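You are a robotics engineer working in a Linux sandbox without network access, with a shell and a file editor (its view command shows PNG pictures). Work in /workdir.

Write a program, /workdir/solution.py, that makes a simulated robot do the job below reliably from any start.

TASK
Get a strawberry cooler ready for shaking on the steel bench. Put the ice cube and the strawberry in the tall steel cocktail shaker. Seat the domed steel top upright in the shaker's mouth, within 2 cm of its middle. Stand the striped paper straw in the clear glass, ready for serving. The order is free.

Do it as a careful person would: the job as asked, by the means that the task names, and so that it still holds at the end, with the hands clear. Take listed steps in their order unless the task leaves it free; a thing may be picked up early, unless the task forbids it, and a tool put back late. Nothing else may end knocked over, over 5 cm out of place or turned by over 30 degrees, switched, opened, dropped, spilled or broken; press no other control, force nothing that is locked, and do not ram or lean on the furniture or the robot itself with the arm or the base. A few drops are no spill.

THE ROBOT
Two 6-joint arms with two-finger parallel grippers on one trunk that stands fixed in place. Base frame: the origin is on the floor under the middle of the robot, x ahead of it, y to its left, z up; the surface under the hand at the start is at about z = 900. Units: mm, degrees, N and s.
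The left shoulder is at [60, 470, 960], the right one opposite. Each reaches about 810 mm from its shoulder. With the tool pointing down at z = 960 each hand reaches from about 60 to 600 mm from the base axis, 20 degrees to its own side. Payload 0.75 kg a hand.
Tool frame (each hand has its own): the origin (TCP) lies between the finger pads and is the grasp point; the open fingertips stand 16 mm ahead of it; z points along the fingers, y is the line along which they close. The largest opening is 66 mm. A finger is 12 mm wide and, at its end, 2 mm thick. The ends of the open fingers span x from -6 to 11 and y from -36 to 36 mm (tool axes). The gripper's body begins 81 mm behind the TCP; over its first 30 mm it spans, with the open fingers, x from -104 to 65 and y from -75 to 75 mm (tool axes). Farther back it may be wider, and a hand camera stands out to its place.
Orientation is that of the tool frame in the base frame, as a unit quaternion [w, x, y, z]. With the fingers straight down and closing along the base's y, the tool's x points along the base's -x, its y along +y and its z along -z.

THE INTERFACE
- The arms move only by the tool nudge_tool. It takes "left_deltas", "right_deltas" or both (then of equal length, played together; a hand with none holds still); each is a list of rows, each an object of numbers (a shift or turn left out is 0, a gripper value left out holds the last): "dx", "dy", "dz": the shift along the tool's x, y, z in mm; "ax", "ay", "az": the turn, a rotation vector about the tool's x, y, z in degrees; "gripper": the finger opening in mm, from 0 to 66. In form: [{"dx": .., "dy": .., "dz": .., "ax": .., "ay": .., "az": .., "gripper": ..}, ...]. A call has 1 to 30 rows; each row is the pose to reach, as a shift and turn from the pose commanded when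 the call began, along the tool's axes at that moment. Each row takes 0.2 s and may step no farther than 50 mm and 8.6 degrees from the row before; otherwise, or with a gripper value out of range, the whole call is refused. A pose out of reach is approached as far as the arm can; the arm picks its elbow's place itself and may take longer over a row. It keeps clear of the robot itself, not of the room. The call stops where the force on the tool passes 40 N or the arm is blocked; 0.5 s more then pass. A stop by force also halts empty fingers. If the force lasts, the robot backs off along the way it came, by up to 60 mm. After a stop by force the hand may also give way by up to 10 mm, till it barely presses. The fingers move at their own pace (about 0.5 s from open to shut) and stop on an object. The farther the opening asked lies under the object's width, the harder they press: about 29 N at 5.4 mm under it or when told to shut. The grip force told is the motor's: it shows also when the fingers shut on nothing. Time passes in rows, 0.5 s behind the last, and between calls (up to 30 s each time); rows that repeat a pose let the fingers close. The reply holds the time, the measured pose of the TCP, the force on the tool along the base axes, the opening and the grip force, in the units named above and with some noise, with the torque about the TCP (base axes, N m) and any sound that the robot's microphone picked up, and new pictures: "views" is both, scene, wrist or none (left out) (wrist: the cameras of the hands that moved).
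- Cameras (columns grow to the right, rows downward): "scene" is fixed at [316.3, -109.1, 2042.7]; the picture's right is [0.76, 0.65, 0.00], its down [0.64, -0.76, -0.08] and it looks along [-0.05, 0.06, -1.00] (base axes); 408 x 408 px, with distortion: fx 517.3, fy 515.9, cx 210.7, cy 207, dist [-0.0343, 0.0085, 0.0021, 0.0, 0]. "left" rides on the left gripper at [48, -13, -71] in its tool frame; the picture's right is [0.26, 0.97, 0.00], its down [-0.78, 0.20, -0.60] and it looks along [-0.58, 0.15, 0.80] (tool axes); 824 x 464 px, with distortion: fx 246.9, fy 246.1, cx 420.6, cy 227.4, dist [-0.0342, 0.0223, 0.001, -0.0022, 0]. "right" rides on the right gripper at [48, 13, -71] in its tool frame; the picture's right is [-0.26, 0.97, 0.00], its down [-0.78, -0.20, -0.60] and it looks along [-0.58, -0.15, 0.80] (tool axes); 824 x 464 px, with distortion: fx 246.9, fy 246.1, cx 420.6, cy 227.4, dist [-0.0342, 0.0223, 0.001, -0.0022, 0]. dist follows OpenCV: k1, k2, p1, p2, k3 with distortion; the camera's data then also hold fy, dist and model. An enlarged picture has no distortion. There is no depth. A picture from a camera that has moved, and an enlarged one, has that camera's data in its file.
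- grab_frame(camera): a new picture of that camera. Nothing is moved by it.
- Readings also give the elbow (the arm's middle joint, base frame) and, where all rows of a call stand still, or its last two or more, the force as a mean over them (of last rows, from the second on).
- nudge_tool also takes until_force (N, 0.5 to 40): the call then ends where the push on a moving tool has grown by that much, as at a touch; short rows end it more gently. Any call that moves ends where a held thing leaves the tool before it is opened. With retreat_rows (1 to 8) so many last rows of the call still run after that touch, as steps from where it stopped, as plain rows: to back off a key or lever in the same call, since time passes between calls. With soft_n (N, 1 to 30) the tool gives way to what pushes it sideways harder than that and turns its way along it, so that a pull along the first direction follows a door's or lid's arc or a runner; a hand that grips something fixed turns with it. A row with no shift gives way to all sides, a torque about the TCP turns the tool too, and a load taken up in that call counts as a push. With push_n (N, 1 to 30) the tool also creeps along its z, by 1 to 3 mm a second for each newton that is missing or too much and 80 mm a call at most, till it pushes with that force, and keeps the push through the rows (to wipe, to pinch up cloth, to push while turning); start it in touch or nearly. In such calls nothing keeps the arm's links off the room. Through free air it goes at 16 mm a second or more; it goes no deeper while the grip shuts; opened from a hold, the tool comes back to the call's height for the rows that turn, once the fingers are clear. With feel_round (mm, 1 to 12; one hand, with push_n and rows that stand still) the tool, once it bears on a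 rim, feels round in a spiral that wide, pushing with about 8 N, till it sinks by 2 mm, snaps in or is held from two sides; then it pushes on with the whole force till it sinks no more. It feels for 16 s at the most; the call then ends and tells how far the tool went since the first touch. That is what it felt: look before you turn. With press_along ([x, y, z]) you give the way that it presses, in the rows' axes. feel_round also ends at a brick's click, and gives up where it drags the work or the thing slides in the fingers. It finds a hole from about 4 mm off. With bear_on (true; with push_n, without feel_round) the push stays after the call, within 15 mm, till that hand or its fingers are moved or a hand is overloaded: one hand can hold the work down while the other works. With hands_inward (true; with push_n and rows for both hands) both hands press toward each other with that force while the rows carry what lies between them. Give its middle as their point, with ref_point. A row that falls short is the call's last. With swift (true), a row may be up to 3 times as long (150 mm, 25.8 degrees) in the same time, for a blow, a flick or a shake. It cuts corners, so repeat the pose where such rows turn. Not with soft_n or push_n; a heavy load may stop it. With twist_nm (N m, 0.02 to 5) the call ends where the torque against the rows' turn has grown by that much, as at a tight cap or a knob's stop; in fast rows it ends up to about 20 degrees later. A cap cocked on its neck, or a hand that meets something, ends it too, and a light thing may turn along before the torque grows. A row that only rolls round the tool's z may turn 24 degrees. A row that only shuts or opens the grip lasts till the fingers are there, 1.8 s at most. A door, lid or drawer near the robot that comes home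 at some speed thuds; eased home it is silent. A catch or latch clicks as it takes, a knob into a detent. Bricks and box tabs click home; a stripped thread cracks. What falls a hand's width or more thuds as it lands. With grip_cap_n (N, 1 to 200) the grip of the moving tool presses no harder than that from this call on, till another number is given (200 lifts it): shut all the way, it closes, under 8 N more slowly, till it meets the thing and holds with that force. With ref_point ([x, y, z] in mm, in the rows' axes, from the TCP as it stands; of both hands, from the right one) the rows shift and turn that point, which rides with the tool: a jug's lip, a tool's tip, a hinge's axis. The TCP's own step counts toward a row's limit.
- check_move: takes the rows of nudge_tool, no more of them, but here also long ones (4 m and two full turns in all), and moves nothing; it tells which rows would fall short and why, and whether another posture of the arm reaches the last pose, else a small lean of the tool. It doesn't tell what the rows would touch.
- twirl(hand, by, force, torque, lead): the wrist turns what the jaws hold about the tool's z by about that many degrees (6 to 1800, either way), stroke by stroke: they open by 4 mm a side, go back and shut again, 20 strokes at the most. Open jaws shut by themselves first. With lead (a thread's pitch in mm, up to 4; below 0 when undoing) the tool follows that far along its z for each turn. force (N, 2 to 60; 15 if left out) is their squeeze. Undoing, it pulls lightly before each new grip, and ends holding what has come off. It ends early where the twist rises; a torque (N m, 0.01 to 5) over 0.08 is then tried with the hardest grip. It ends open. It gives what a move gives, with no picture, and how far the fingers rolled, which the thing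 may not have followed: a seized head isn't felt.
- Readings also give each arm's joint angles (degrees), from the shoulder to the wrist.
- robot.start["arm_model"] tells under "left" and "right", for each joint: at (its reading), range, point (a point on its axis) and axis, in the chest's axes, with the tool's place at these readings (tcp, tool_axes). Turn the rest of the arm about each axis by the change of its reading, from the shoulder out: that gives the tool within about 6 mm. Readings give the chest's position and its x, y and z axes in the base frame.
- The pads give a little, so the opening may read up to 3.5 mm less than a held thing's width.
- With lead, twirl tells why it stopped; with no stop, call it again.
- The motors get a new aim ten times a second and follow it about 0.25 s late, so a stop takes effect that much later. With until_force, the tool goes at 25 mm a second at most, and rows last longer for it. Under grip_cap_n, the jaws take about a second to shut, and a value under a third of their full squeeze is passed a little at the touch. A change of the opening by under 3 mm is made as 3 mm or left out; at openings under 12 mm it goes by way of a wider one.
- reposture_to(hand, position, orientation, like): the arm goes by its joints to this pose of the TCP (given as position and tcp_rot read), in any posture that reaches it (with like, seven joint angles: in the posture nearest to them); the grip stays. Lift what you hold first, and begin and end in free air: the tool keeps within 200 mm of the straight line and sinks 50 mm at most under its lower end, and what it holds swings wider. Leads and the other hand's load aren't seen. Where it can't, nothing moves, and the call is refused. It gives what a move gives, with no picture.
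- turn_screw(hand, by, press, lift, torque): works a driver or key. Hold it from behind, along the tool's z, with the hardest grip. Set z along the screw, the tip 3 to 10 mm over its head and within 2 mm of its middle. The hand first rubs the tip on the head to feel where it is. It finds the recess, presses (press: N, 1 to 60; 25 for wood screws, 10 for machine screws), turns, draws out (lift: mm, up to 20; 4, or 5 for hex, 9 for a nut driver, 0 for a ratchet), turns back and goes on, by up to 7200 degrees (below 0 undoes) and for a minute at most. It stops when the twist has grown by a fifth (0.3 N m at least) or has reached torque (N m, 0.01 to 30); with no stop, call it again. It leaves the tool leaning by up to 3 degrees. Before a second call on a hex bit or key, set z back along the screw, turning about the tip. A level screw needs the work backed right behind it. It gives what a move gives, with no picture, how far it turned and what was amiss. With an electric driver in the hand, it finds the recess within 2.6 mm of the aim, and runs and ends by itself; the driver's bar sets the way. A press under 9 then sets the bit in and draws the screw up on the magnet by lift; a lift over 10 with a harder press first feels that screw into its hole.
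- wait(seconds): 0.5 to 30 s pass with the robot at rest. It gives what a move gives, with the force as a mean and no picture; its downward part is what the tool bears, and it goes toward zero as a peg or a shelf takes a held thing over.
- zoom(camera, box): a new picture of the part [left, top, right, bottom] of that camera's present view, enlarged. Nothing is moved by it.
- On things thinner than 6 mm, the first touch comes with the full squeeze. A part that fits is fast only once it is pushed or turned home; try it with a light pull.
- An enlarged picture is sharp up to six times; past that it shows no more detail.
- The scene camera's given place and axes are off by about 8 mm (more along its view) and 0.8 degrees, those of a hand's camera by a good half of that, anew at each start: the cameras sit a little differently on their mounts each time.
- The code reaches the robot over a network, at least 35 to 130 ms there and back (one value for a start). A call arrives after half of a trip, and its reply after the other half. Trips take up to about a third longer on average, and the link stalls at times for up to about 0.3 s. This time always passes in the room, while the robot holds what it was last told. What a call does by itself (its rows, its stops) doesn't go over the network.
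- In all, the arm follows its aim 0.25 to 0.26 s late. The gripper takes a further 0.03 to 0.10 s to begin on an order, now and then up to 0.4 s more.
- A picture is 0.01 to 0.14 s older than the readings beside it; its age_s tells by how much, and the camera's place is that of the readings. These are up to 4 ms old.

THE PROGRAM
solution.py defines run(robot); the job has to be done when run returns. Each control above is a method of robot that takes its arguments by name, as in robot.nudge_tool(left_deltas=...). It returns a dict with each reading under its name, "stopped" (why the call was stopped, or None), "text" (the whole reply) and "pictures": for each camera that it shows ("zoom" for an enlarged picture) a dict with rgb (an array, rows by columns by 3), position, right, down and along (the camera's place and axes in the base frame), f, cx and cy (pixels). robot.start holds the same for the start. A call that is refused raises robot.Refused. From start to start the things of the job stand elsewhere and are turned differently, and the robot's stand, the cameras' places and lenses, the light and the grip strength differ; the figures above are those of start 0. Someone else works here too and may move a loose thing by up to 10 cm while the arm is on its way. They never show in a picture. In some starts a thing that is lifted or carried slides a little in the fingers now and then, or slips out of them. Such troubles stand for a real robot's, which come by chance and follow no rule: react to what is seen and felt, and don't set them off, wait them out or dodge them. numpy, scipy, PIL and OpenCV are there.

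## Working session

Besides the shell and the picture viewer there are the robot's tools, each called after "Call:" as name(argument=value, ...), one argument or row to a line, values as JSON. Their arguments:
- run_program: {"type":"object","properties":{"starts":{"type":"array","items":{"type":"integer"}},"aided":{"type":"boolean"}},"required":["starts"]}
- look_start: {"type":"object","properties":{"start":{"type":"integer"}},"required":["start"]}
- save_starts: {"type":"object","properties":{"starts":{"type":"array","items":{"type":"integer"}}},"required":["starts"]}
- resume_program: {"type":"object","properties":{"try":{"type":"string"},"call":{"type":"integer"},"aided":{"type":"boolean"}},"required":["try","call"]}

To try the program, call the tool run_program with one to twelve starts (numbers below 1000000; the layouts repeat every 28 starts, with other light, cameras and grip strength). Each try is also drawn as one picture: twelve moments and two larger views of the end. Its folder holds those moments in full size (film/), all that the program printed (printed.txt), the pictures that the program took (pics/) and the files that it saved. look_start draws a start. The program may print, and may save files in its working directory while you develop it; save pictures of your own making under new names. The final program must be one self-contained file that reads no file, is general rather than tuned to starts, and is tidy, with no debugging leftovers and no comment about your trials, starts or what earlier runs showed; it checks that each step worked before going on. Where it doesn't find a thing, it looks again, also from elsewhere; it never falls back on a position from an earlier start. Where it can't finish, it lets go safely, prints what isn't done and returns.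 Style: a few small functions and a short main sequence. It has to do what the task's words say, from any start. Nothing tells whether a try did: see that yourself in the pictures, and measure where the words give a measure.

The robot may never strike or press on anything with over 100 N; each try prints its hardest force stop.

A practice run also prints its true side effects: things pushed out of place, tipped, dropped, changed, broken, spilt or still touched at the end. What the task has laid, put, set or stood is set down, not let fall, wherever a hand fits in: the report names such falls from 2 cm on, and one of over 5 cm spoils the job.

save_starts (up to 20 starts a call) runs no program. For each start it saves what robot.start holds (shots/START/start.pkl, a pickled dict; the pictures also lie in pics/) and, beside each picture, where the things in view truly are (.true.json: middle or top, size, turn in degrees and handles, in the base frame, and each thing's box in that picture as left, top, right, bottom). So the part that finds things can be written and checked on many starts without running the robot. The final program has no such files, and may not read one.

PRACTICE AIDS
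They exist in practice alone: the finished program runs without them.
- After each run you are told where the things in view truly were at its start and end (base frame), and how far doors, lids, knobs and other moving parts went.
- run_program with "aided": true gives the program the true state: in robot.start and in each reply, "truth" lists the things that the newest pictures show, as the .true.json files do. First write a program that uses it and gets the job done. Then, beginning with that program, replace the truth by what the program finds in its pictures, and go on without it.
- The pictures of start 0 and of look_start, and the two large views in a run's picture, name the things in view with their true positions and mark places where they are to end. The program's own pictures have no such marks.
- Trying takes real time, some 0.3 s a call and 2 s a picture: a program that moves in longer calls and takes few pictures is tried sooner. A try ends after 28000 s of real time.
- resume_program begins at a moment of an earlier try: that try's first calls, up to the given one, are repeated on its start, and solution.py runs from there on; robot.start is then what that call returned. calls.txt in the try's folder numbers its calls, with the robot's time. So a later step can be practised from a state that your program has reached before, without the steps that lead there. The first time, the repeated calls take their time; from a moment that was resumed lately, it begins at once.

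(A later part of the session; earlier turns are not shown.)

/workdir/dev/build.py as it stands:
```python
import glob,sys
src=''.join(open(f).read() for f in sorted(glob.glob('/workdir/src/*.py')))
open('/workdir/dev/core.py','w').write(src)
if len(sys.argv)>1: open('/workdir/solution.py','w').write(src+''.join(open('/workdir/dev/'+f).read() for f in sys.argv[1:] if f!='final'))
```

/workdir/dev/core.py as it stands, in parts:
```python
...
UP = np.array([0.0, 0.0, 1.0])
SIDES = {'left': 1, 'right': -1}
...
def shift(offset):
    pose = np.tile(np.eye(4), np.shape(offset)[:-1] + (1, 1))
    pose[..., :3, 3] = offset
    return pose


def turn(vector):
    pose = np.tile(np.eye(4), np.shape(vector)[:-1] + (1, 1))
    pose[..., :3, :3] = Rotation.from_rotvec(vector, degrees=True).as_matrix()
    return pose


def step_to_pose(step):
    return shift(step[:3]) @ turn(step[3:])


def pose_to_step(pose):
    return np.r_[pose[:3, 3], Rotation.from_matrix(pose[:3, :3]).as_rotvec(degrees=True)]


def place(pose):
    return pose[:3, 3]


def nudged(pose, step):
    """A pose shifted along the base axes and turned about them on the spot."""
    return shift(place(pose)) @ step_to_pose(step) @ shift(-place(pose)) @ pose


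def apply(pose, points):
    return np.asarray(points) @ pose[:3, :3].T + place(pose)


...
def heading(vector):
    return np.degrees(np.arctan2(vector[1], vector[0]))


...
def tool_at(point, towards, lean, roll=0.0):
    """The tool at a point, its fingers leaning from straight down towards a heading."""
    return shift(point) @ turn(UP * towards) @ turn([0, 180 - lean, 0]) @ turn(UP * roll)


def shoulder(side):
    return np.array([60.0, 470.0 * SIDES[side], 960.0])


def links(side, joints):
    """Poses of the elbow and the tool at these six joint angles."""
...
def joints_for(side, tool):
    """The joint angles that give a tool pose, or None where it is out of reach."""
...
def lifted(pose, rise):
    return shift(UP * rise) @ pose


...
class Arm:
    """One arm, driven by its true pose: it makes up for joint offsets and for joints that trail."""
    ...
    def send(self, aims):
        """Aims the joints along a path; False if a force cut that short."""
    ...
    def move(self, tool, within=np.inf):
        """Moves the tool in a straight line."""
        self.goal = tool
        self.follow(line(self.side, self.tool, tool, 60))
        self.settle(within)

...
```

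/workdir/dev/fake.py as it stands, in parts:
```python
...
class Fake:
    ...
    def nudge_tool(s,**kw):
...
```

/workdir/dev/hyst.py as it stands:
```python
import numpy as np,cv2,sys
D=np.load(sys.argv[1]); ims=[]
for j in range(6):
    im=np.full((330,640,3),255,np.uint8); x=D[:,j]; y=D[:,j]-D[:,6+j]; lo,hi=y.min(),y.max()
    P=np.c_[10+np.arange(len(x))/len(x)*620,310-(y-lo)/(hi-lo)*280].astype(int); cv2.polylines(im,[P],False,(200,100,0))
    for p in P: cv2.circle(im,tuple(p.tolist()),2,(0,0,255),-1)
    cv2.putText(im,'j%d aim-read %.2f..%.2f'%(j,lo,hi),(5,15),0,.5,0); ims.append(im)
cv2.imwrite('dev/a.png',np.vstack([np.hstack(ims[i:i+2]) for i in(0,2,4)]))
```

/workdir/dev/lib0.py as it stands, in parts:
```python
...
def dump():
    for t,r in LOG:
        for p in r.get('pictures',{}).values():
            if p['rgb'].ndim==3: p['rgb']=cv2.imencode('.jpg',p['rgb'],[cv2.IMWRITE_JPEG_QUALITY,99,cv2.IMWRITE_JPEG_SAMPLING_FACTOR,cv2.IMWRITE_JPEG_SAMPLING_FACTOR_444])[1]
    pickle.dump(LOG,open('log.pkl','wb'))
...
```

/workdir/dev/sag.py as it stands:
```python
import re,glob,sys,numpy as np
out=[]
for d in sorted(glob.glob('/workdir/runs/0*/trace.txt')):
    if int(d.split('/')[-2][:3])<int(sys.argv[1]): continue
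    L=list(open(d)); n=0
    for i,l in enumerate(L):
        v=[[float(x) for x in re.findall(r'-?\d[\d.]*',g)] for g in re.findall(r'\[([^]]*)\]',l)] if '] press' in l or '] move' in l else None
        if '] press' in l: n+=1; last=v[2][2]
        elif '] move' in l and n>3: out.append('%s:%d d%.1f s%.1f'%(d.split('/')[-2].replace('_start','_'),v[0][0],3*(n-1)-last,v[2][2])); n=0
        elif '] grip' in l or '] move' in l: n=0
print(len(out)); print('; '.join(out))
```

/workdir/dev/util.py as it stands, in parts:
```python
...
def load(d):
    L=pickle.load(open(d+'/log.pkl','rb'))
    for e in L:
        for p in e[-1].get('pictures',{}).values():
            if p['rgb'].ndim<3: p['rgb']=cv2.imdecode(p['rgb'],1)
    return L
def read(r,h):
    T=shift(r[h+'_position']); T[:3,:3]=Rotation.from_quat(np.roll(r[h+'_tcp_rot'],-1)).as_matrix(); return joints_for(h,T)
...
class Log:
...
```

View /workdir/dev/plug_scatter.png

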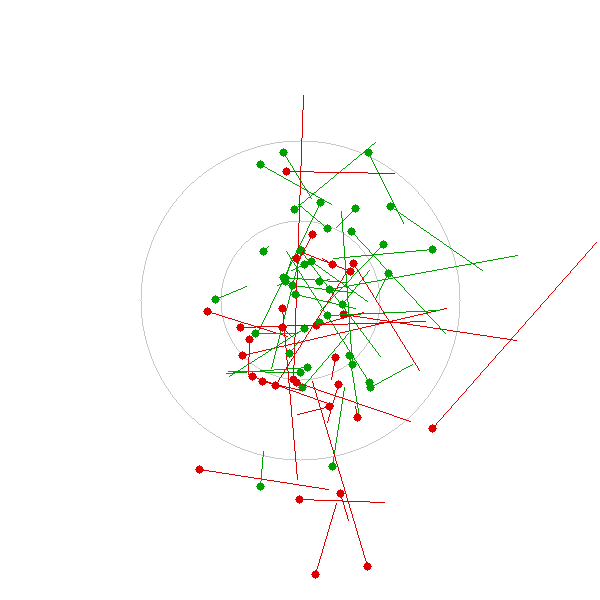

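```bash
cd /workdir && cat src/b_vision.py; grep -h "pinpoint" runs/043_start57/trace.txt | head -4
```

```text
# ---------------------------------------------------------------- outlines

def surface(name):
    """Points round a thing, in its own frame."""
    heights = range(-100, 101, 25) if name == 'straw' else (0, HEIGHTS[name])
    return np.array([(RADII[name] * np.cos(angle), RADII[name] * np.sin(angle), height)
                     for angle in np.arange(8) * np.pi / 4 for height in heights])


def round_lines(name, eye):
    """The silhouette and the sharp circles of a round thing, as rows of points."""
    z, r = np.transpose(PROFILES[name])
    dz, dr = np.diff(z), np.diff(r)
    graze = np.arccos(np.clip((r[1:] * dz + dr * (eye[2] - z[1:])) / (norm(eye[:2]) * dz + 1e-9), -1, 1))
    knots = np.column_stack([z.repeat(2)[1:-1], r.repeat(2)[1:-1], graze.repeat(2)])
    pieces = [(a, b) for a, b in zip(knots, knots[1:]) if np.sin((a[2] + b[2]) / 2) > 1e-6]
    pieces = np.array(pieces + [((*circle, 0), (*circle, np.pi)) for circle in CIRCLES[name]])
    pieces = np.concatenate([pieces, pieces * [1, 1, -1]])
    z, r, angle = np.linspace(pieces[:, 0], pieces[:, 1], 25).T
    angle += np.radians(heading(eye))
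    return np.stack([r * np.cos(angle), r * np.sin(angle), z], -1)


def cube_lines(eye):
    """The silhouette of the ice cube, whose edges are rounded."""
    core, lines = ICE_HALF - ICE_ROUNDING, []
    for axis, first, second in product(range(3), (-1, 1), (-1, 1)):
        along, a, b = np.roll(np.eye(3), axis, 0) * [[1], [first], [second]]
        view = eye - UP * ICE_HALF - (core + ICE_ROUNDING / 2) * (a + b)
        if (view @ a) * (view @ b) < 0:
            centre = core * (a + b) + ICE_ROUNDING * unit(a * abs(view @ b) + b * abs(view @ a))
            lines.append(np.linspace(centre - core * along, centre + core * along, 25))
    return np.array(lines) + UP * ICE_HALF


def outline(shot, name, seen, count):
    """Evenly spread visible edge points of a thing at a pose in the camera's frame, with their normals."""
    eye = place(inv(seen))
    lines = cube_lines(eye) if name == 'ice' else round_lines(name, eye)
    points, steps = lines[:, :-1].reshape(-1, 3), np.diff(lines, axis=1).reshape(-1, 3)
    points = points + steps / 2
    rays = unit(eye - points)
    lengths = norm(np.cross(steps, rays), axis=1)
    if name in PROFILES:
        probes = points + np.geomspace(1.5, 100, 9)[:, None, None] * rays
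        radii = np.interp(probes[..., 2], *np.transpose(PROFILES[name]))
        lengths *= (norm(probes[..., :2], axis=-1) > radii - 0.3).all(0)
    chosen = np.searchsorted(lengths.cumsum(), (np.arange(count) + 0.5) / count * lengths.sum())
    points, steps = points[chosen], steps[chosen]
    along = unit(shot.project(seen, points + steps / 2) - shot.project(seen, points))
    return points, along[:, ::-1] * [1, -1]


# ---------------------------------------------------------------- pictures

class Shot:
    """A picture without its distortion, its edges and colours, and the camera that took it."""

    def __init__(self, picture, side=None, joints=None, opening=None):
        self.side, self.joints, self.opening = side, joints, opening
        camera, axes = shift(picture['position']), [picture[axis] for axis in ('right', 'down', 'along')]
        camera[:3, :3] = Rotation.from_matrix(np.transpose(axes)).as_matrix()
        self.view = inv(camera)
        self.mount = inv(links(side, joints)[1]) @ camera if side else None
        self.lens = np.array([[picture['f'], 0, picture['cx']],
                              [0, picture.get('fy', picture['f']), picture['cy']], [0, 0, 1]])
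        rgb = np.dstack([picture['rgb'], np.ones(picture['rgb'].shape[:2])]).astype(np.float32)
        rgb = cv2.undistort(rgb, self.lens, np.array(picture.get('dist', np.zeros(5)), float))
        self.frame = cv2.erode(np.uint8(rgb[..., 3] > 0.99), np.ones((7, 7)))
        self.clear = self.frame.copy()
        colour = cv2.GaussianBlur(np.log(rgb[..., :3] + 40), (0, 0), 0.9)
        self.light = colour.mean(2)
        self.tints = {'strawberry': np.clip(colour @ np.float32([5, -8, 3]) - 1.5, 0, 2),
                      'ice': colour @ np.float32([-22, 7, 15])}
        gx, gy = cv2.Sobel(colour, -1, 1, 0) / 8, cv2.Sobel(colour, -1, 0, 1) / 8
        self.edges = np.dstack([(gx * gx - gy * gy).mean(2), (2 * gx * gy).mean(2), (gx * gx + gy * gy).mean(2)])
        self.grain = max(4 * np.percentile(self.edges[..., 2][self.frame > 0], 25), 0.004 ** 2)
        self.blurred = {}

    def view_with(self, errors):
        """From base to camera frame, given the offsets of the arm's joints and the camera's mounting error."""
        return inv(links(self.side, self.joints + errors[:6])[1] @ self.mount @ step_to_pose(errors[6:]))

    def correct(self, errors):
        self.view, self.clear = self.view_with(errors), self.frame.copy()
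        hand = inv(self.mount @ step_to_pose(errors[6:]))
        for sign in (-1, 1):
            self.hide(hand, (FINGER_HULL + [0, self.opening / 2, 0]) * [1, sign, 1])
        return self

    def project(self, seen, points):
        """Pixels of points for one pose, or for many poses, in the camera's frame."""
        rays = np.tensordot(self.lens @ seen[..., :3, :], np.c_[points, np.ones(len(points))].T, 1)
        return np.moveaxis(rays[..., :2, :] / np.maximum(rays[..., 2:, :], 1), -2, -1)

    def hide(self, seen, points):
        """Marks what lies behind a convex body as not seen."""
        before_lens = np.maximum(apply(seen, points), [-np.inf, -np.inf, 10])
        hull = cv2.convexHull(np.int32(self.project(np.eye(4), before_lens).clip(-20000, 20000)))
        cv2.fillConvexPoly(self.clear, hull, 0)
        cv2.polylines(self.clear, [hull], True, 0, 7)

    def without(self, things):
        """A copy in which some things, given by name and pose, hide what lies behind them."""
        shot = copy(self)
        shot.clear = self.clear.copy()
        for name, pose in things.items():
            shot.hide(self.view @ pose, surface(name))
        return shot

    def directions(self, pixels, blur):
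        """Edge directions near pixels as doubled angles, with strong and faint edges counting nearly alike."""
        if blur not in self.blurred:
            field = self.edges[..., :2] / (self.edges[..., 2:] + np.float32(2 * self.grain))
            self.blurred[blur] = cv2.GaussianBlur(field, (0, 0), blur)[::blur, ::blur] * np.hypot(1, blur / 2).item()
        return sample(self.blurred[blur], pixels / blur)


def sample(image, pixels, how=cv2.INTER_LINEAR):
    return cv2.remap(image, np.float32(pixels[..., 0]), np.float32(pixels[..., 1]), how)


def doubled(normals):
    return np.c_[normals[:, 0] ** 2 - normals[:, 1] ** 2, 2 * normals.prod(1)]


def stripes(shot, seen, doubt=0.0):
    """For many poses of the straw, how well each dark stripe shows, and one more beyond each end; 0 where hidden."""
    facing = RADII['straw'] * unit(inv(seen)[:, :3, 3] * [1, 1, 0])
    pixels = shot.project(seen @ shift(facing), np.outer(np.arange(-120, 121, 12), UP))
    light, clear = sample(shot.light, pixels), sample(shot.clear, pixels)
    contrast = np.minimum(light[:, :-1:2], light[:, 2::2]) - light[:, 1::2]
    return ((contrast / 0.4).clip(-1, 1) - doubt) * clear[:, :-1:2] * clear[:, 2::2]


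def likeness(shot, name, poses, step):
    """How much the picture looks like the thing at each of many poses, a step apart."""
    seen = shot.view @ poses
    typical = seen[len(seen) // 2]
    if typical[2, 3] < 30:
        return np.zeros(len(seen))
    if name == 'straw':
        bands = stripes(shot, seen)
        return bands[:, 1:-1].mean(1) - bands[:, [0, -1]].clip(0).mean(1) / 2
    points, normals = outline(shot, name, typical, int(120 / step))
    pixels = shot.project(seen, points)
    blur = int(np.clip(0.5 * step * shot.lens[0, 0] / typical[2, 3], 1, 5))
    votes = np.einsum('nkc,kc->nk', shot.directions(pixels, blur), np.float32(doubled(normals)))
    if name in shot.tints:
        outward = 0.2 * (pixels - pixels.mean(1, keepdims=True))
        contrast = sample(shot.tints[name], pixels - outward) - sample(shot.tints[name], pixels + outward)
        votes = 0.25 * votes + 0.75 * contrast.clip(-1, 1)
    return (votes * sample(shot.clear, pixels)).mean(1)


class Match:
    """The edges of a picture that lie within some millimetres of a thing's outline."""

    def __init__(self, shot, name, seen, reach):
        self.scale = np.clip(shot.lens[0, 0] / max(seen[2, 3], 1), 1, 5)
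        points, normals = outline(shot, name, seen, int(80 * self.scale))
        pixels = shot.project(seen, points)
        reach = max(reach * self.scale, 1)
        offsets = np.arange(-np.ceil(reach) - 1, np.ceil(reach) + 2)
        edges = sample(shot.edges, pixels[:, None] + offsets[:, None] * normals[:, None], cv2.INTER_CUBIC)
        power = np.einsum('kmc,kc->km', edges[..., :2], doubled(normals)).clip(1e-9)
        before, here, after = power[:, :-2], power[:, 1:-1], power[:, 2:]
        peaks = offsets[1:-1] + (after - before) / (4 * here - 2 * before - 2 * after + 1e-12)
        good = (here >= np.maximum(before, after)) & (here > shot.grain) & (here > 0.7 * edges[:, 1:-1, 2])
        merit = good * (np.abs(peaks) <= reach) * here ** 0.2 / (1 + (peaks / reach) ** 2)
        visible = sample(shot.clear, pixels[None])[0] > 0
        found = visible & merit.any(1)
        self.shot, self.name, self.points, self.normals = shot, name, points[found], normals[found]
        self.pixels = (pixels + np.take_along_axis(peaks, merit.argmax(1)[:, None], 1) * normals)[found]
        self.visible, self.found = visible.mean(), found.mean()

    def misfit(self, seen):
        gaps = ((self.shot.project(seen, self.points) - self.pixels) * self.normals).sum(1)
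        return gaps / self.scale ** 0.5


def solve(matches, poses, spread, start):
    """The parameters whose poses fit the matches best, with outliers counting little."""
    def misfit(x):
        seen = poses(x)
        gaps = np.concatenate([match.misfit(seen[match.shot, match.name]) for match in matches])
        return np.r_[gaps / (1 + gaps ** 2) ** 0.35, x / spread]
    return least_squares(misfit, start, x_scale=spread, method='lm', ftol=1e-3, xtol=1e-3).x


def refine(poses, spread, start, reaches):
    """Fits parameters to edges; poses(parameters) maps (shot, name) to a pose in that camera's frame."""
    def matches(x, reach):
        return [Match(shot, name, seen, reach) for (shot, name), seen in poses(x).items()]
    for reach in reaches:
        start = solve(matches(start, reach), poses, np.array(spread), start)
    return start, matches(start, 0.8)


class Sighting:
    """A thing's pose fitted to pictures, and how well they bear it out, from 0 to 1."""

    def __init__(self, name, shots, guess, spread, reaches=(4, 2.5, 1.5, 1)):
        step, matches = refine(lambda x: {(shot, name): shot.view @ nudged(guess, x) for shot in shots},
                               spread, np.zeros(6), reaches)
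        self.pose = nudged(guess, step)
        self.visible = sum(match.visible for match in matches)
        evidence = sum(match.found + likeness(match.shot, name, self.pose[None], 2.5)[0] for match in matches)
        self.score = evidence / 2 / max(self.visible, 0.01)
        self.margin = self.score * min(self.visible / 0.7, 1) - SURE[name]


def best(sightings):
    return max(sightings, key=lambda sighting: sighting.margin)


def likeliest(name, shots, poses, step):
    votes = sum(likeness(shot, name, poses, step) for shot in shots)
    return votes.max(), poses[votes.argmax()].copy()


def find(name, shots, centre, half, spread=ON_BENCH, taken=(), rests=RESTING):
    """The best sighting of a thing on the bench within half (x, y) of a centre, off the places taken."""
    height, tilt, headings = rests.get(name, (0, 0, [0]))
    cell = shift(grid((30, 2.5), (30, 2.5), (0, 1)))
    spots = grid((half[0] - 30, 60), (half[1] - 30, 60), (0, 1)) + [*centre[:2], BENCH + height]
    peaks = [likeliest(name, shots, cell @ (shift(spot) @ turn(UP * towards) @ turn([0, tilt, 0])), 2.5)
             for spot, towards in product(spots, headings)]
    peaks = sorted((peak for peak in peaks if all(norm(place(peak[1]) - spot) > RADII[name] + radius - 12
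                                                  for spot, radius in taken)), key=lambda peak: -peak[0])
    enough = peaks[0][0] - 0.15 * len(shots)
    return best(Sighting(name, shots, pose, spread) for votes, pose in peaks[:6] if votes >= enough)


def count_stripes(shots, straw):
    """The pose of a straw that may have been sighted whole stripes off, as part of it is hidden."""
    poses = straw @ shift(np.outer([0, -24, 24, -48, 48, -72, 72], UP))
    votes = sum(stripes(shot, shot.view @ poses, 0.5)[:, 1:-1].clip(-0.5).sum(1) for shot in shots)
    return poses[votes.argmax()]


def pinpoint(name, shots, guess, half, rise, tilt=0):
    """A close sighting of a steel thing near a guess; searching first keeps it off the reflections."""
    def tilted(pose, most, step):
        turns = grid((most, step), (most, step), (0, 1))
        return pose @ shift(UP * 25) @ turn(turns[norm(turns, axis=1) <= 1.1 * most]) @ shift(UP * -25)

    def shifted(pose, half, rise, step):
        return likeliest(name, shots, shift(grid((half, step), (half, step), (rise, step))) @ pose, step)

    def narrowed(pose):
        for step in (1.5, 1, 0.6):
            pose = likeliest(name, shots, tilted(pose, min(tilt, 3 * step), step / 2), step)[1]
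            pose = shifted(pose, 3 * step, min(rise, 3 * step), step)[1]
        return Sighting(name, shots, pose, (5, 5, 5, tilt + 0.2, tilt + 0.2, 1), (1.2, 0.8, 0.6))

    peaks = sorted((shifted(pose, half, rise, 2) for pose in tilted(guess, tilt, 4)), key=lambda peak: -peak[0])
    return max((narrowed(pose) for _, pose in peaks[:6]), key=lambda sighting: sighting.score)
```

```bash
cd /workdir && grep -h "pinpoint" runs/044_start1002/trace.txt runs/055_start1011/trace.txt | sed -E 's/ +/ /g' | head -12; for r in 037 040 041 042 043 044 055 056; do echo -n "$r aided? "; grep -h -c "true \[" runs/${r}_*/trace.txt | tr '\n' ' '; echo; done; cd dev; python3 - <<'EOF'
from util import *
L=Log('043_start57'); 
e=L.L['shots'][40]; print(e['truth'].get('top'),e['truth'].get('shaker'))
EOF
```

```text
[141 315s] pinpoint top [40, 42, 44] score 0.56 [ 605.2 -124. 1058.7] tilt [ 0.4 -1.3] err [ 605.5 -125. 1105.2] None
[141 315s] pinpoint shaker [40, 42, 44] score 0.77 [ 607.8 -128.2 900.2] tilt [-0.2 0.1] err [ 607.5 -128.1 971.2] None
[141 315s] pinpoint shaker [40, 42, 44] score 0.40 [ 610.6 -128.5 915.2] tilt [ 0. -0.3] err [ 610.7 -128.8 986.2] None
[166 356s] pinpoint top [46, 48, 50] score 0.56 [ 609.7 -127.9 1058.5] tilt [ 0. -0.9] err [ 609.7 -128.7 1105. ] None
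[166 356s] pinpoint shaker [46, 48, 50] score 0.83 [ 606.7 -127.8 900.1] tilt [-0.1 -0.1] err [ 606.5 -128. 971.1] None
[166 356s] pinpoint shaker [46, 48, 50] score 0.39 [ 607.8 -130.7 916.8] tilt [ 0.2 -0. ] err [ 608.1 -130.7 987.8] None
[186 389s] pinpoint top [52, 54, 56] score 0.56 [ 605. -126.2 1055.3] tilt [ 0.9 -0.5] err [ 605.8 -126.6 1101.8] None
[186 389s] pinpoint shaker [52, 54, 56] score 0.68 [ 601.3 -129.8 900. ] tilt [-0. -0.] err [ 601.2 -129.8 971. ] None
[186 389s] pinpoint shaker [52, 54, 56] score 0.39 [ 599.9 -130.5 912.6] tilt [ 0.2 -0. ] err [ 600.2 -130.5 983.6] None
[210 427s] pinpoint top [58, 60, 62] score 0.59 [ 602.5 -128.6 1060.5] tilt [-1.9 -0.6] err [ 600.9 -129. 1107. ] None
[210 427s] pinpoint shaker [58, 60, 62] score 0.88 [ 596.5 -132.4 899.9] tilt [-0.2 0.1] err [ 596.2 -132.2 970.9] None
[210 427s] pinpoint shaker [58, 60, 62] score 0.40 [ 594.9 -131.7 918.3] tilt [-0.1 0. ] err [ 594.8 -131.7 989.3] None
037 aided? 5 8 5 6 17 5 0 7 
040 aided? 7 7 19 7 11 16 8 11 
041 aided? 7 7 12 6 7 7 7 8 
042 aided? 11 6 0 0 1 8 0 0 
043 aided? 0 0 0 0 0 7 
044 aided? 0 0 0 0 0 0 0 0 
055 aided? 0 0 0 0 0 0 0 0 
056 aided? 0 0 0 0 0 0 0 0 
{'name': 'shaker top', 'centre': [447.0, -336.0, 946.0], 'size': [86.0, 84.0, 93.0], 'yaw': -135.0, 'tilt': 0, 'foot_top_z': [900.0, 993.0], 'handles': [[447.0, -336.0, 977.0]]} {'name': 'cocktail shaker', 'centre': [435.0, -88.0, 971.0], 'size': [84.0, 82.0, 142.0], 'yaw': -103.0, 'tilt': 0, 'foot_top_z': [900.0, 1042.0]}
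```

```bash
cd /workdir/dev && cat > press4.py <<'EOF'
from util import *
np.set_printoptions(suppress=True,linewidth=200,precision=2)
R=[]
for pat in sys.argv[1:]:
  for d in sorted(glob.glob('/workdir/runs/%s*/trace.txt'%pat)):
    L=Log(os.path.dirname(d)); cur=[]; groups=[]
    aims={h:links(h,read(L.L['start'],h))[1] for h in SIDES}; A=[]
    for k,kw,rep in L.calls:
        for h in SIDES:
            if h+'_deltas' in kw: aims[h]=links(h,read(rep,h))[1] if rep['stopped'] else aims[h]@step_to_pose(np.array([kw[h+'_deltas'][-1].get(q,0.) for q in('dx','dy','dz','ax','ay','az')]))
        A.append(dict(aims))
    for l in list(open(d))+['[0 0s] move']:
        if '] press' in l: cur.append(int(l[1:].split()[0]))
        elif ('] move' in l or '] grip' in l) and cur:
            if len(cur)>=3: groups.append((cur,'grip' in l))
            cur=[]
    for cur,ok in groups:
        es=[e for e in L.L['shots'] if e['call']>cur[-1]]
        e=es[0]; side=[h for h in SIDES if h+'_deltas' in L.calls[cur[0]-1][1]][0]
        held=[a[3] for a in e['arms'] if a[0]==side][0]
        sh=e['things']['shaker']; mouth=np.r_[apply(sh,UP*142)[:2],1042]
        rows=[]
        for c in range(cur[0]-2,cur[0]+2):
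            J=read(L.calls[c-1][2],side); T=links(side,J+L.err[side][:6])[1]; h=heading(place(T)-shoulder(side))
            rows.append(np.r_[apply(turn(UP*-h),place(T@held)-mouth),J,joints_for(side,A[c-1][side])-J])
        R.append((d.split('/')[-2],side,ok,np.array(rows)))
print([r[1][0] for r in R].count('r'),len(R))
X=np.array([r[3] for r in R]); dJ=X[:,2,3:9]-X[:,1,3:9]; dp=X[:,2,:3]-X[:,1,:3]
print('dJ sd',dJ.std(0),'dp',dp.mean(0),dp.std(0))
for r,j,p in list(zip(R,dJ,dp))[:24]: print(r[0][-4:],int(r[2]),'y',r[3][:,1].round(1),'dJ',j[[0,3,5]],'lead before',r[3][1,[9,12,14]],'after',r[3][2,[9,12,14]])
EOF
python3 press4.py 055 056
```

```text
29 29
dJ sd [0.13 0.18 0.33 0.41 0.4  0.43] dp [ 0.06 -0.38 -3.38] [0.67 1.32 1.61]
1008 1 y [ 0.7 -0.4  0.   0.2] dJ [ 0.05  0.01 -0.08] lead before [ 0.12 -0.14 -0.27] after [ 0.07  0.14 -0.31]
1009 0 y [-1.3  0.7 -0.1 -2.2] dJ [-0.23  0.21  0.37] lead before [ 0.1   0.16 -0.07] after [-0.09  0.07  0.09]
1009 1 y [-0.2 -0.5 -1.   0.6] dJ [ 0.02 -0.19  0.41] lead before [ 0.34 -0.27  0.52] after [ 0.32 -0.07  0.22]
1010 0 y [ 0.2 -0.4 -0.3 -0.5] dJ [ 0.04 -0.12  0.13] lead before [-0.31  0.47 -0.08] after [-0.35  0.59 -0.05]
1010 1 y [ 0.3 -0.7 -0.7 -0.5] dJ [ 0.05 -0.03 -0.01] lead before [-0.02  0.47 -0.05] after [-0.03  0.51  0.17]
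1011 0 y [-0.1  0.4 -3.3 -1. ] dJ [-0.01 -0.94  0.45] lead before [-0.35  0.68 -0.37] after [-0.34  0.93 -0.39]
1011 0 y [-0.9 -0.5  0.8  0.5] dJ [-0.08  0.28  0.53] lead before [-0.17  0.42 -0.03] after [-0.33  0.82 -0.28]
1011 1 y [-1.1  0.8  0.9 -0.4] dJ [ 0.04 -0.01 -0.14] lead before [-0.13  0.83 -0.32] after [-0.46  0.84 -0.39]
1012 0 y [ 2.4  1.2 -2.1 -2.4] dJ [-0.27 -0.06 -0.63] lead before [-0.41  0.61 -0.81] after [-0.22  0.57 -0.21]
1012 1 y [-0.5 -0.1  0.1 -0.1] dJ [-0.02  0.33 -0.73] lead before [-0.36  0.9  -0.66] after [-0.37  0.83 -0.33]
1013 1 y [0.3 0.1 1.1 2. ] dJ [-0.25  0.9  -0.22] lead before [-0.43  1.09 -0.35] after [-0.28  0.44 -0.23]
1014 0 y [ 0.3 -0.2 -0.3 -0.2] dJ [ 0.15 -0.51  0.46] lead before [-0.2   0.36  0.06] after [ 0.04  0.54 -0.4 ]
1014 1 y [-0.8 -0.6 -0.8  1.1] dJ [ 0.16 -0.46  0.54] lead before [0.02 0.5  0.15] after [-0.04  0.85 -0.19]
1015 0 y [ 0.6 -0.7 -0.7 -1. ] dJ [-0.    0.01 -0.01] lead before [ 0.1  -0.56  0.29] after [ 0.1  -0.75  0.38]
1015 0 y [ 1.2 -0.1 -1.1  0.3] dJ [ 0.17 -0.95  0.77] lead before [ 0.11 -0.75  0.72] after [ 0.25  0.26 -0.2 ]
1015 1 y [0.3 0.1 1.  0.9] dJ [-0.04  0.54 -0.45] lead before [ 0.15 -0.14 -0.24] after [ 0.19 -0.67  0.21]
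1016 0 y [ 0.6 -0.4 -1.  -1.5] dJ [-0.1   0.34 -0.94] lead before [-0.09  0.16 -0.52] after [ 0.02 -0.13  0.3 ]
1016 1 y [-0.1  0.3 -0.3 -0.3] dJ [-0.12  0.22 -0.46] lead before [ 0.14 -0.05 -0.15] after [-0.04  0.04 -0.22]
1017 0 y [ 1.  -0.6 -0.3 -0.3] dJ [-0.08  0.32 -0.28] lead before [-0.15 -0.21 -0.06] after [-0.07 -0.35  0.22]
1017 1 y [-1.  -1.  -0.5  0.8] dJ [-0.05  0.21 -0.21] lead before [-0.14 -0.07 -0.14] after [-0.08 -0.21  0.07]
1018 0 y [ 0.2 -0.7 -2.5 -2.5] dJ [ 0.09 -0.63  0.18] lead before [-0.3   0.53 -0.27] after [-0.13  0.77 -0.26]
1018 1 y [-0.   1.  -2.3 -1.9] dJ [-0.24 -0.16 -0.67] lead before [-0.44  0.87 -0.51] after [-0.2   0.19 -0.04]
1019 1 y [-0.   0.5  0.6  0.5] dJ [-0.01  0.61 -0.67] lead before [0.05 0.48 0.14] after [0.05 0.45 0.08]
1020 0 y [-0.9  0.1 -1.5 -1.3] dJ [-0.3   0.19 -0.04] lead before [-0.25  0.77 -0.25] after [-0.38  0.74 -0.1 ]
```

```bash
cd /workdir/dev && python3 - <<'EOF'
from util import *
np.set_printoptions(suppress=True,linewidth=200,precision=2)
L=Log('055_start1011')
n=[int(l[1:].split()[0]) for l in open('/workdir/runs/055_start1011/trace.txt') if '] press' in l][0]
print(L.calls[n-1][2]['text'][:700]); print(L.calls[n-1][2]['right_tcp_rot'],L.calls[n-1][2]['right_position'],L.calls[n-1][2]['right_joint angles'])
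for c in range(n-6,n+3):
    k,kw,r=L.calls[c-1]
    if 'right_deltas' in kw: print(c,np.array([kw['right_deltas'][-1].get(q,0.) for q in('dx','dy','dz','ax','ay','az')]),read(r,'right'),r['right_joint angles'])
EOF
grep -n -i "round" hyst.py lag.py sag.py e*.py x*.py | head
```

```text
time: 295.1
left_position: [265.9, -13.0, 1153.4]
left_tcp_rot: [0.461, 0.212, 0.854, -0.116]
left_ft_force: [-0.6, 16.2, -7.7]
left_wrist_torque: [-0.26, 0.07, -0.31]
left_grip_width: 65.9
left_finger_force: 0.1
left_joint angles: [81.7, 9.6, 0.0, 77.1, -49.5, 62.3, 65.3]
left_elbow: [76.1, 361.8, 1246.1]
right_position: [430.0, -78.2, 1129.1]
right_tcp_rot: [0.32, -0.388, 0.853, 0.14]
right_ft_force: [14.1, 14.9, 6.6]
right_wrist_torque: [-0.18, 0.11, 0.01]
right_grip_width: 44.6
right_finger_force: 33.2
right_joint angles: [46.2, 9.9, 0.0, 73.4, 1.6, 55.9, -3.2]
right_elbow: [135.9, -389.8, 1245.0]
right joints allow a turn about the tool's z of: [170.0, -170.0]
chest position: [0.3, -0.1
[0.32, -0.388, 0.853, 0.14] [430.0, -78.2, 1129.1] [46.2, 9.9, 0.0, 73.4, 1.6, 55.9, -3.2]
131 [15.26 -1.46 28.74  2.1   3.63 -2.06] [46.37 10.42 71.26  1.38 57.85 -2.91] [46.4, 10.5, 0.0, 71.2, 1.3, 57.8, -2.8]
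132 [ -7.82   0.52 -22.94  -0.54  -2.31  -0.07] [46.26  9.98 71.53  2.13 58.15 -3.34] [46.2, 10.1, 0.0, 71.3, 2.2, 58.3, -3.5]
133 [ 2.19 -0.2   3.66 -0.02 -0.3   0.01] [46.19  9.88 72.53  2.45 56.81 -3.58] [46.2, 10.0, 0.0, 72.4, 2.4, 56.9, -3.5]
134 [ 3.11 -2.09  3.12  0.59  0.06  0.09] [46.17  9.8  73.55  1.51 55.79 -3.13] [46.2, 9.9, 0.0, 73.4, 1.6, 55.9, -3.2]
135 [ 1.86  1.58  2.26 -0.46 -0.03 -0.04] [46.1   9.46 74.28  2.36 55.2  -3.87] [46.1, 9.6, 0.0, 74.1, 2.3, 55.3, -3.8]
136 [11.7  -0.15 22.74  0.25  2.33  0.  ] [46.3   9.42 74.68  1.59 54.39 -3.43] [46.2, 9.5, 0.0, 74.5, 1.8, 54.5, -3.7]
e5.py:22:    q0=b.read+b.off; q1=ik6('left',Q,R2); print(q0.round(),q1.round())
e5.py:24:    print([ (fk('left',q)[0]+fk('left',q)[1]@tip).round() for q in path[::6]])
```

```bash
cd /workdir && cat > solution.py <<'EOF'
import numpy as np, pickle
def run(robot):
    L=[]
    def go(tag,rows):
        r=robot.nudge_tool(right_deltas=rows); L.append((tag,rows,{k:v for k,v in r.items() if k!='pictures'}))
    for key,step,n in (('az',.1,25),('az',.33,15),('az',.7,12),('az',1.13,12),('dy',.3,25),('dy',.8,15),('dy',1.4,12),('dy',2.3,12)):
        go('pre',[{key:3.0 if key=='az' else 8.0}])
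        for i in range(n): go(f'{key}{step}',[{key:step}])
    for key,step,n in (('az',1.13,12),('dy',2.3,12)):
        go('pre',[{key:3.0 if key=='az' else 8.0}])
        for i in range(n): go(f'ease {key}{step}',[{key:float(step*np.sin(a)**2)} for a in np.linspace(0,np.pi/2,6)[1:]])
    pickle.dump(L,open('log.pkl','wb'))
EOF
```

```text
(no output)
```

Call:
run_program(
  starts=[0],
)

```text
start 0: the program ran to its end; ended at 147 s after 162 calls; force stops 0; side effects: none; picture: runs/069_start0/film.png
truly, at the start (base frame, mm): ice cube middle [451.0, -231.0, 912.0], turned -171.0 degrees; cocktail shaker middle [448.0, -79.0, 971.0], turned 126.0 degrees; hulled strawberry middle [287.0, -161.0, 916.0], turned 33.0 degrees; shaker top middle [321.0, -303.0, 946.0], turned 89.0 degrees; paper straw middle [332.0, 4.0, 904.0], turned -93.0 degrees; water glass top [439.0, 130.0, 912.0], turned 150.0 degrees; probe thermometer middle [467.0, 393.0, 909.0], turned -93.0 degrees; mini oven temperature dial middle [566.0, -555.0, 1093.0], turned to 0.0 degrees (shut 0.0, open 270.0); mini oven timer dial middle [566.0, -555.0, 994.0], turned to 0.0 degrees (shut 0.0, open 270.0); mini oven door middle [591.0, -336.0, 1044.0], turned to -0.0 degrees (shut 0.0, open 88.0); microwave door middle [576.0, 303.0, 1051.0], turned to 0.0 degrees (shut 0.0, open 100.0); soup bowl middle [433.0, 795.0, 926.0], turned -92.0 degrees; water glass middle [439.0, 130.0, 949.0], turned 150.0 degrees
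truly, at the end (base frame, mm): ice cube middle [451.0, -231.0, 912.0], turned -171.0 degrees; cocktail shaker middle [448.0, -79.0, 971.0], turned 126.0 degrees; hulled strawberry middle [287.0, -161.0, 916.0], turned 33.0 degrees; shaker top middle [321.0, -303.0, 946.0], turned 89.0 degrees; paper straw middle [332.0, 4.0, 904.0], turned -93.0 degrees; water glass top [439.0, 130.0, 912.0], turned 150.0 degrees; mini oven door middle [591.0, -336.0, 1044.0], turned to -0.0 degrees (shut 0.0, open 88.0); mini oven temperature dial middle [566.0, -555.0, 1093.0], turned to 0.0 degrees (shut 0.0, open 270.0); probe thermometer middle [467.0, 393.0, 909.0], turned -93.0 degrees; mini oven timer dial middle [566.0, -555.0, 994.0], turned to 0.0 degrees (shut 0.0, open 270.0); microwave door middle [576.0, 303.0, 1051.0], turned to 0.0 degrees (shut 0.0, open 100.0); soup bowl middle [433.0, 795.0, 926.0], turned -92.0 degrees; water glass middle [439.0, 130.0, 949.0], turned 150.0 degrees
truly, parts that move: mini oven temperature dial turns from 0 (shut) to 270 (open) degrees: 0 at the start, 0 to 0 on the way, 0 at the end; mini oven timer dial turns from 0 (shut) to 270 (open) degrees: 0 at the start, 0 to 0 on the way, 0 at the end; mini oven door turns from 0 (shut) to 88 (open) degrees: -0 at the start, -0 to -0 on the way, -0 at the end; microwave door turns from 0 (shut) to 100 (open) degrees: 0 at the start, 0 to 0 on the way, 0 at the end
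```

```bash
cd /workdir && python3 dev/build.py final; cd dev && python3 - <<'EOF'
from util import *
np.set_printoptions(suppress=True,linewidth=220,precision=1)
L=pickle.load(open('/workdir/runs/069_start0/log.pkl','rb'))
from itertools import groupby
prev=None
for tag,g in groupby(L,key=lambda e:e[0]):
    g=list(g); Ts=[links('right',read(e[2],'right'))[1] for e in g]
    if tag!='pre':
        k=5 if 'az' in tag else 1
        print(tag,np.array([pose_to_step(inv(prev)@T)[k] for T in Ts]))
    prev=Ts[-1]
EOF
```

```text
az0.1 [0.3 0.5 0.9 0.9 0.9 0.9 0.9 1.3 1.3 1.3 1.3 1.7 1.7 1.7 1.7 2.  2.  2.  2.1 2.1 2.4 2.4 2.6 2.6 2.6]
az0.33 [0.6 0.6 0.9 1.3 1.5 1.7 2.3 2.8 3.  3.1 3.3 3.8 4.  4.5 4.6]
az0.7 [0.8 1.5 2.2 2.9 3.7 4.4 5.1 5.8 6.6 7.  7.8 8.5]
az1.13 [ 1.3  2.6  3.6  5.   5.7  6.9  8.2  9.2 10.6 11.5 12.7 13.9]
dy0.3 [0.5 1.1 1.2 2.1 2.1 2.4 2.4 2.4 3.4 3.4 3.4 4.  4.8 5.6 5.7 5.7 5.7 5.7 5.8 5.9 6.8 6.8 7.3 8.2 8.3]
dy0.8 [ 0.5  1.3  2.   2.8  4.3  4.3  5.9  6.6  7.6  8.4  8.5 10.  11.2 11.6 11.7]
dy1.4 [ 1.7  2.5  4.6  6.   8.   9.1 10.4 12.1 12.6 15.2 16.4 17.8]
dy2.3 [ 2.8  5.5  7.5  9.6 11.7 14.1 16.3 18.8 20.9 23.5 26.  28. ]
ease az1.13 [ 1.2  1.9  3.2  4.6  5.2  6.6  7.6  8.8  9.8 11.  12.  13.4]
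ease dy2.3 [ 2.6  4.1  7.   9.4 11.5 13.6 15.5 18.5 20.3 23.2 25.3 27. ]
```

```bash
cd /workdir
cat > dev/x10.py <<'EOF'

import pickle
def run(robot):
    arm=Arm(robot,'right'); OUT=[]
    def creep(d): arm.send([joints_for(arm.side, shift(d) @ links(arm.side, arm.aim)[1])])
    for (x,y),more,lean in (((435,-88),0,35),((487,-113),-12,45),((540,-128),10,50),((450,0),-20,40),((400,-200),15,35)):
        tool=tool_at([x,y,1135],heading(np.array([x,y,0])-shoulder('right'))+more,lean); seat=shift([x,y,1135-76]); held=inv(tool)@seat
        err=lambda: place(arm.tool@held)-place(seat)
        h=heading(place(tool)-shoulder('right'))
        for rep in range(5):
            for v in (1,2):
                arm.load=None; arm.move(nudged(lifted(tool,40),np.r_[np.random.randn(2)*20,0,np.random.randn(3)*5])); arm.load='top'
                E=[]; rec=lambda: E.append(np.r_[apply(turn(UP*-h),err()),arm.joints])
                arm.move(lifted(tool,16),2); rec()
                if v==1:
                    for r in (10,4): arm.move(lifted(tool,r)); rec()
                    for i in range(5): creep(UP*-2); rec()
                else:
                    arm.move(lifted(tool,12)); rec()
                    for i in range(8): creep(UP*-1-err()*[1,1,0]); rec()
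                    for i in range(3): creep(UP*-2); rec()
                OUT.append((x,y,v,np.array(E)))
    pickle.dump(OUT,open('log.pkl','wb'))
EOF
python3 dev/build.py x10.py
```

```text
(no output)
```

Call:
resume_program(
  try="069_start0",
  call=1,
)

```text
start 0: the program crashed; ended at 162 s after 106 calls; force stops 0; side effects: none; picture: runs/070_start0/film.png
truly, at the start (base frame, mm): ice cube middle [451.0, -231.0, 912.0], turned -171.0 degrees; cocktail shaker middle [448.0, -79.0, 971.0], turned 126.0 degrees; hulled strawberry middle [287.0, -161.0, 916.0], turned 33.0 degrees; shaker top middle [321.0, -303.0, 946.0], turned 89.0 degrees; paper straw middle [332.0, 4.0, 904.0], turned -93.0 degrees; water glass top [439.0, 130.0, 912.0], turned 150.0 degrees; probe thermometer middle [467.0, 393.0, 909.0], turned -93.0 degrees; mini oven temperature dial middle [566.0, -555.0, 1093.0], turned to 0.0 degrees (shut 0.0, open 270.0); mini oven timer dial middle [566.0, -555.0, 994.0], turned to 0.0 degrees (shut 0.0, open 270.0); mini oven door middle [591.0, -336.0, 1044.0], turned to -0.0 degrees (shut 0.0, open 88.0); microwave door middle [576.0, 303.0, 1051.0], turned to 0.0 degrees (shut 0.0, open 100.0); soup bowl middle [433.0, 795.0, 926.0], turned -92.0 degrees; water glass middle [439.0, 130.0, 949.0], turned 150.0 degrees
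truly, at the end (base frame, mm): ice cube middle [451.0, -231.0, 912.0], turned -171.0 degrees; cocktail shaker middle [448.0, -79.0, 971.0], turned 126.0 degrees; hulled strawberry middle [287.0, -161.0, 916.0], turned 33.0 degrees; shaker top middle [321.0, -303.0, 946.0], turned 89.0 degrees; paper straw middle [332.0, 4.0, 904.0], turned -93.0 degrees; water glass top [439.0, 130.0, 912.0], turned 150.0 degrees; microwave time dial middle [538.0, 60.0, 1057.0], turned to 0.0 degrees (shut 0.0, open 330.0); microwave start button middle [545.0, 38.0, 950.0], slid to -0.0 (shut 0.0, open 2.0); microwave stop button middle [548.0, 82.0, 950.0], slid to -0.0 (shut 0.0, open 2.0); probe thermometer middle [467.0, 393.0, 909.0], turned -93.0 degrees; water glass middle [439.0, 130.0, 949.0], turned 150.0 degrees; mini oven door middle [591.0, -336.0, 1044.0], turned to -0.0 degrees (shut 0.0, open 88.0); microwave door middle [576.0, 303.0, 1051.0], turned to 0.0 degrees (shut 0.0, open 100.0); soup bowl middle [433.0, 795.0, 926.0], turned -92.0 degrees
truly, parts that move: mini oven temperature dial turns from 0 (shut) to 270 (open) degrees: 0 at the start, 0 to 0 on the way, 0 at the end; mini oven timer dial turns from 0 (shut) to 270 (open) degrees: 0 at the start, 0 to 0 on the way, 0 at the end; mini oven door turns from 0 (shut) to 88 (open) degrees: -0 at the start, -0 to -0 on the way, -0 at the end; microwave door turns from 0 (shut) to 100 (open) degrees: 0 at the start, 0 to 0 on the way, 0 at the end; microwave time dial turns from 0 (shut) to 330 (open) degrees: 0 at the start, 0 to 0 on the way, 0 at the end; microwave start button slides from 0 (shut) to 2 (open) mm: -0 at the start, -0 to -0 on the way, -0 at the end; microwave stop button slides from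 0 (shut) to 2 (open) mm: -0 at the start, -0 to -0 on the way, -0 at the end
Traceback (most recent call last):
  File "solution.py", line 1301, in run
    arm.load=None; arm.move(nudged(lifted(tool,40),np.r_[np.random.randn(2)*20,0,np.random.randn(3)*5])); arm.load='top'
                   ~~~~~~~~^^^^^^^^^^^^^^^^^^^^^^^^^^^^^^^^^^^^^^^^^^^^^^^^^^^^^^^^^^^^^^^^^^^^^^^^^^^^^
  File "solution.py", line 616, in move
    self.follow(line(self.side, self.tool, tool, 60))
    ~~~~~~~~~~~^^^^^^^^^^^^^^^^^^^^^^^^^^^^^^^^^^^^^^
  File "solution.py", line 604, in follow
    while not self.drive(path, 0.7):
              ~~~~~~~~~~^^^^^^^^^^^
  File "solution.py", line 588, in drive
    raise Trouble('a pose is out of reach')
<run_path>.Trouble: a pose is out of reach
```

```bash
cd /workdir && sed -i 's/,0,35),/,0,42),/; s/-20,40)/-15,55)/; s/1135/1118/g; s/lifted(tool,40),np.r_\[np.random.randn(2)\*20,0,np.random.randn(3)\*5\]/lifted(tool,32),np.random.uniform(-1,1,6)*[12,12,0,3,3,3]/' dev/x10.py && python3 dev/build.py x10.py && tail -22 solution.py | head -12
```

```text
import pickle
def run(robot):
    arm=Arm(robot,'right'); OUT=[]
    def creep(d): arm.send([joints_for(arm.side, shift(d) @ links(arm.side, arm.aim)[1])])
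    for (x,y),more,lean in (((435,-88),0,42),((487,-113),-12,45),((540,-128),10,50),((450,0),-15,55),((400,-200),15,35)):
        tool=tool_at([x,y,1118],heading(np.array([x,y,0])-shoulder('right'))+more,lean); seat=shift([x,y,1118-76]); held=inv(tool)@seat
        err=lambda: place(arm.tool@held)-place(seat)
        h=heading(place(tool)-shoulder('right'))
        for rep in range(5):
            for v in (1,2):
                arm.load=None; arm.move(nudged(lifted(tool,32),np.random.uniform(-1,1,6)*[12,12,0,3,3,3])); arm.load='top'
                E=[]; rec=lambda: E.append(np.r_[apply(turn(UP*-h),err()),arm.joints])
```

Call:
resume_program(
  try="069_start0",
  call=1,
)

```text
start 0: the program ran to its end; ended at 849 s after 584 calls; force stops 0; side effects: none; picture: runs/071_start0/film.png
truly, at the start (base frame, mm): ice cube middle [451.0, -231.0, 912.0], turned -171.0 degrees; cocktail shaker middle [448.0, -79.0, 971.0], turned 126.0 degrees; hulled strawberry middle [287.0, -161.0, 916.0], turned 33.0 degrees; shaker top middle [321.0, -303.0, 946.0], turned 89.0 degrees; paper straw middle [332.0, 4.0, 904.0], turned -93.0 degrees; water glass top [439.0, 130.0, 912.0], turned 150.0 degrees; probe thermometer middle [467.0, 393.0, 909.0], turned -93.0 degrees; mini oven temperature dial middle [566.0, -555.0, 1093.0], turned to 0.0 degrees (shut 0.0, open 270.0); mini oven timer dial middle [566.0, -555.0, 994.0], turned to 0.0 degrees (shut 0.0, open 270.0); mini oven door middle [591.0, -336.0, 1044.0], turned to -0.0 degrees (shut 0.0, open 88.0); microwave door middle [576.0, 303.0, 1051.0], turned to 0.0 degrees (shut 0.0, open 100.0); soup bowl middle [433.0, 795.0, 926.0], turned -92.0 degrees; water glass middle [439.0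, 130.0, 949.0], turned 150.0 degrees
truly, at the end (base frame, mm): ice cube middle [451.0, -231.0, 912.0], turned -171.0 degrees; cocktail shaker middle [448.0, -79.0, 971.0], turned 126.0 degrees; hulled strawberry middle [287.0, -161.0, 916.0], turned 33.0 degrees; shaker top middle [321.0, -303.0, 946.0], turned 89.0 degrees; paper straw middle [332.0, 4.0, 904.0], turned -93.0 degrees; water glass top [439.0, 130.0, 912.0], turned 150.0 degrees; mini oven door middle [591.0, -336.0, 1044.0], turned to -0.0 degrees (shut 0.0, open 88.0); probe thermometer middle [467.0, 393.0, 909.0], turned -93.0 degrees; microwave time dial middle [538.0, 60.0, 1057.0], turned to 0.0 degrees (shut 0.0, open 330.0); microwave start button middle [545.0, 38.0, 950.0], slid to -0.0 (shut 0.0, open 2.0); microwave door middle [576.0, 303.0, 1051.0], turned to 0.0 degrees (shut 0.0, open 100.0); water glass middle [439.0, 130.0, 949.0], turned 150.0 degrees; soup bowl middle [433.0, 795.0, 926.0], turned -92.0 degrees
truly, parts that move: mini oven temperature dial turns from 0 (shut) to 270 (open) degrees: 0 at the start, 0 to 0 on the way, 0 at the end; mini oven timer dial turns from 0 (shut) to 270 (open) degrees: 0 at the start, 0 to 0 on the way, 0 at the end; mini oven door turns from 0 (shut) to 88 (open) degrees: -0 at the start, -0 to -0 on the way, -0 at the end; microwave door turns from 0 (shut) to 100 (open) degrees: 0 at the start, 0 to 0 on the way, 0 at the end; microwave time dial turns from 0 (shut) to 330 (open) degrees: 0 at the start, 0 to 0 on the way, 0 at the end; microwave start button slides from 0 (shut) to 2 (open) mm: -0 at the start, -0 to -0 on the way, -0 at the end; microwave turntable turns from 0 (shut) to 90 (open) degrees: 0 at the start, 0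 to 0 on the way, 0 at the end
```

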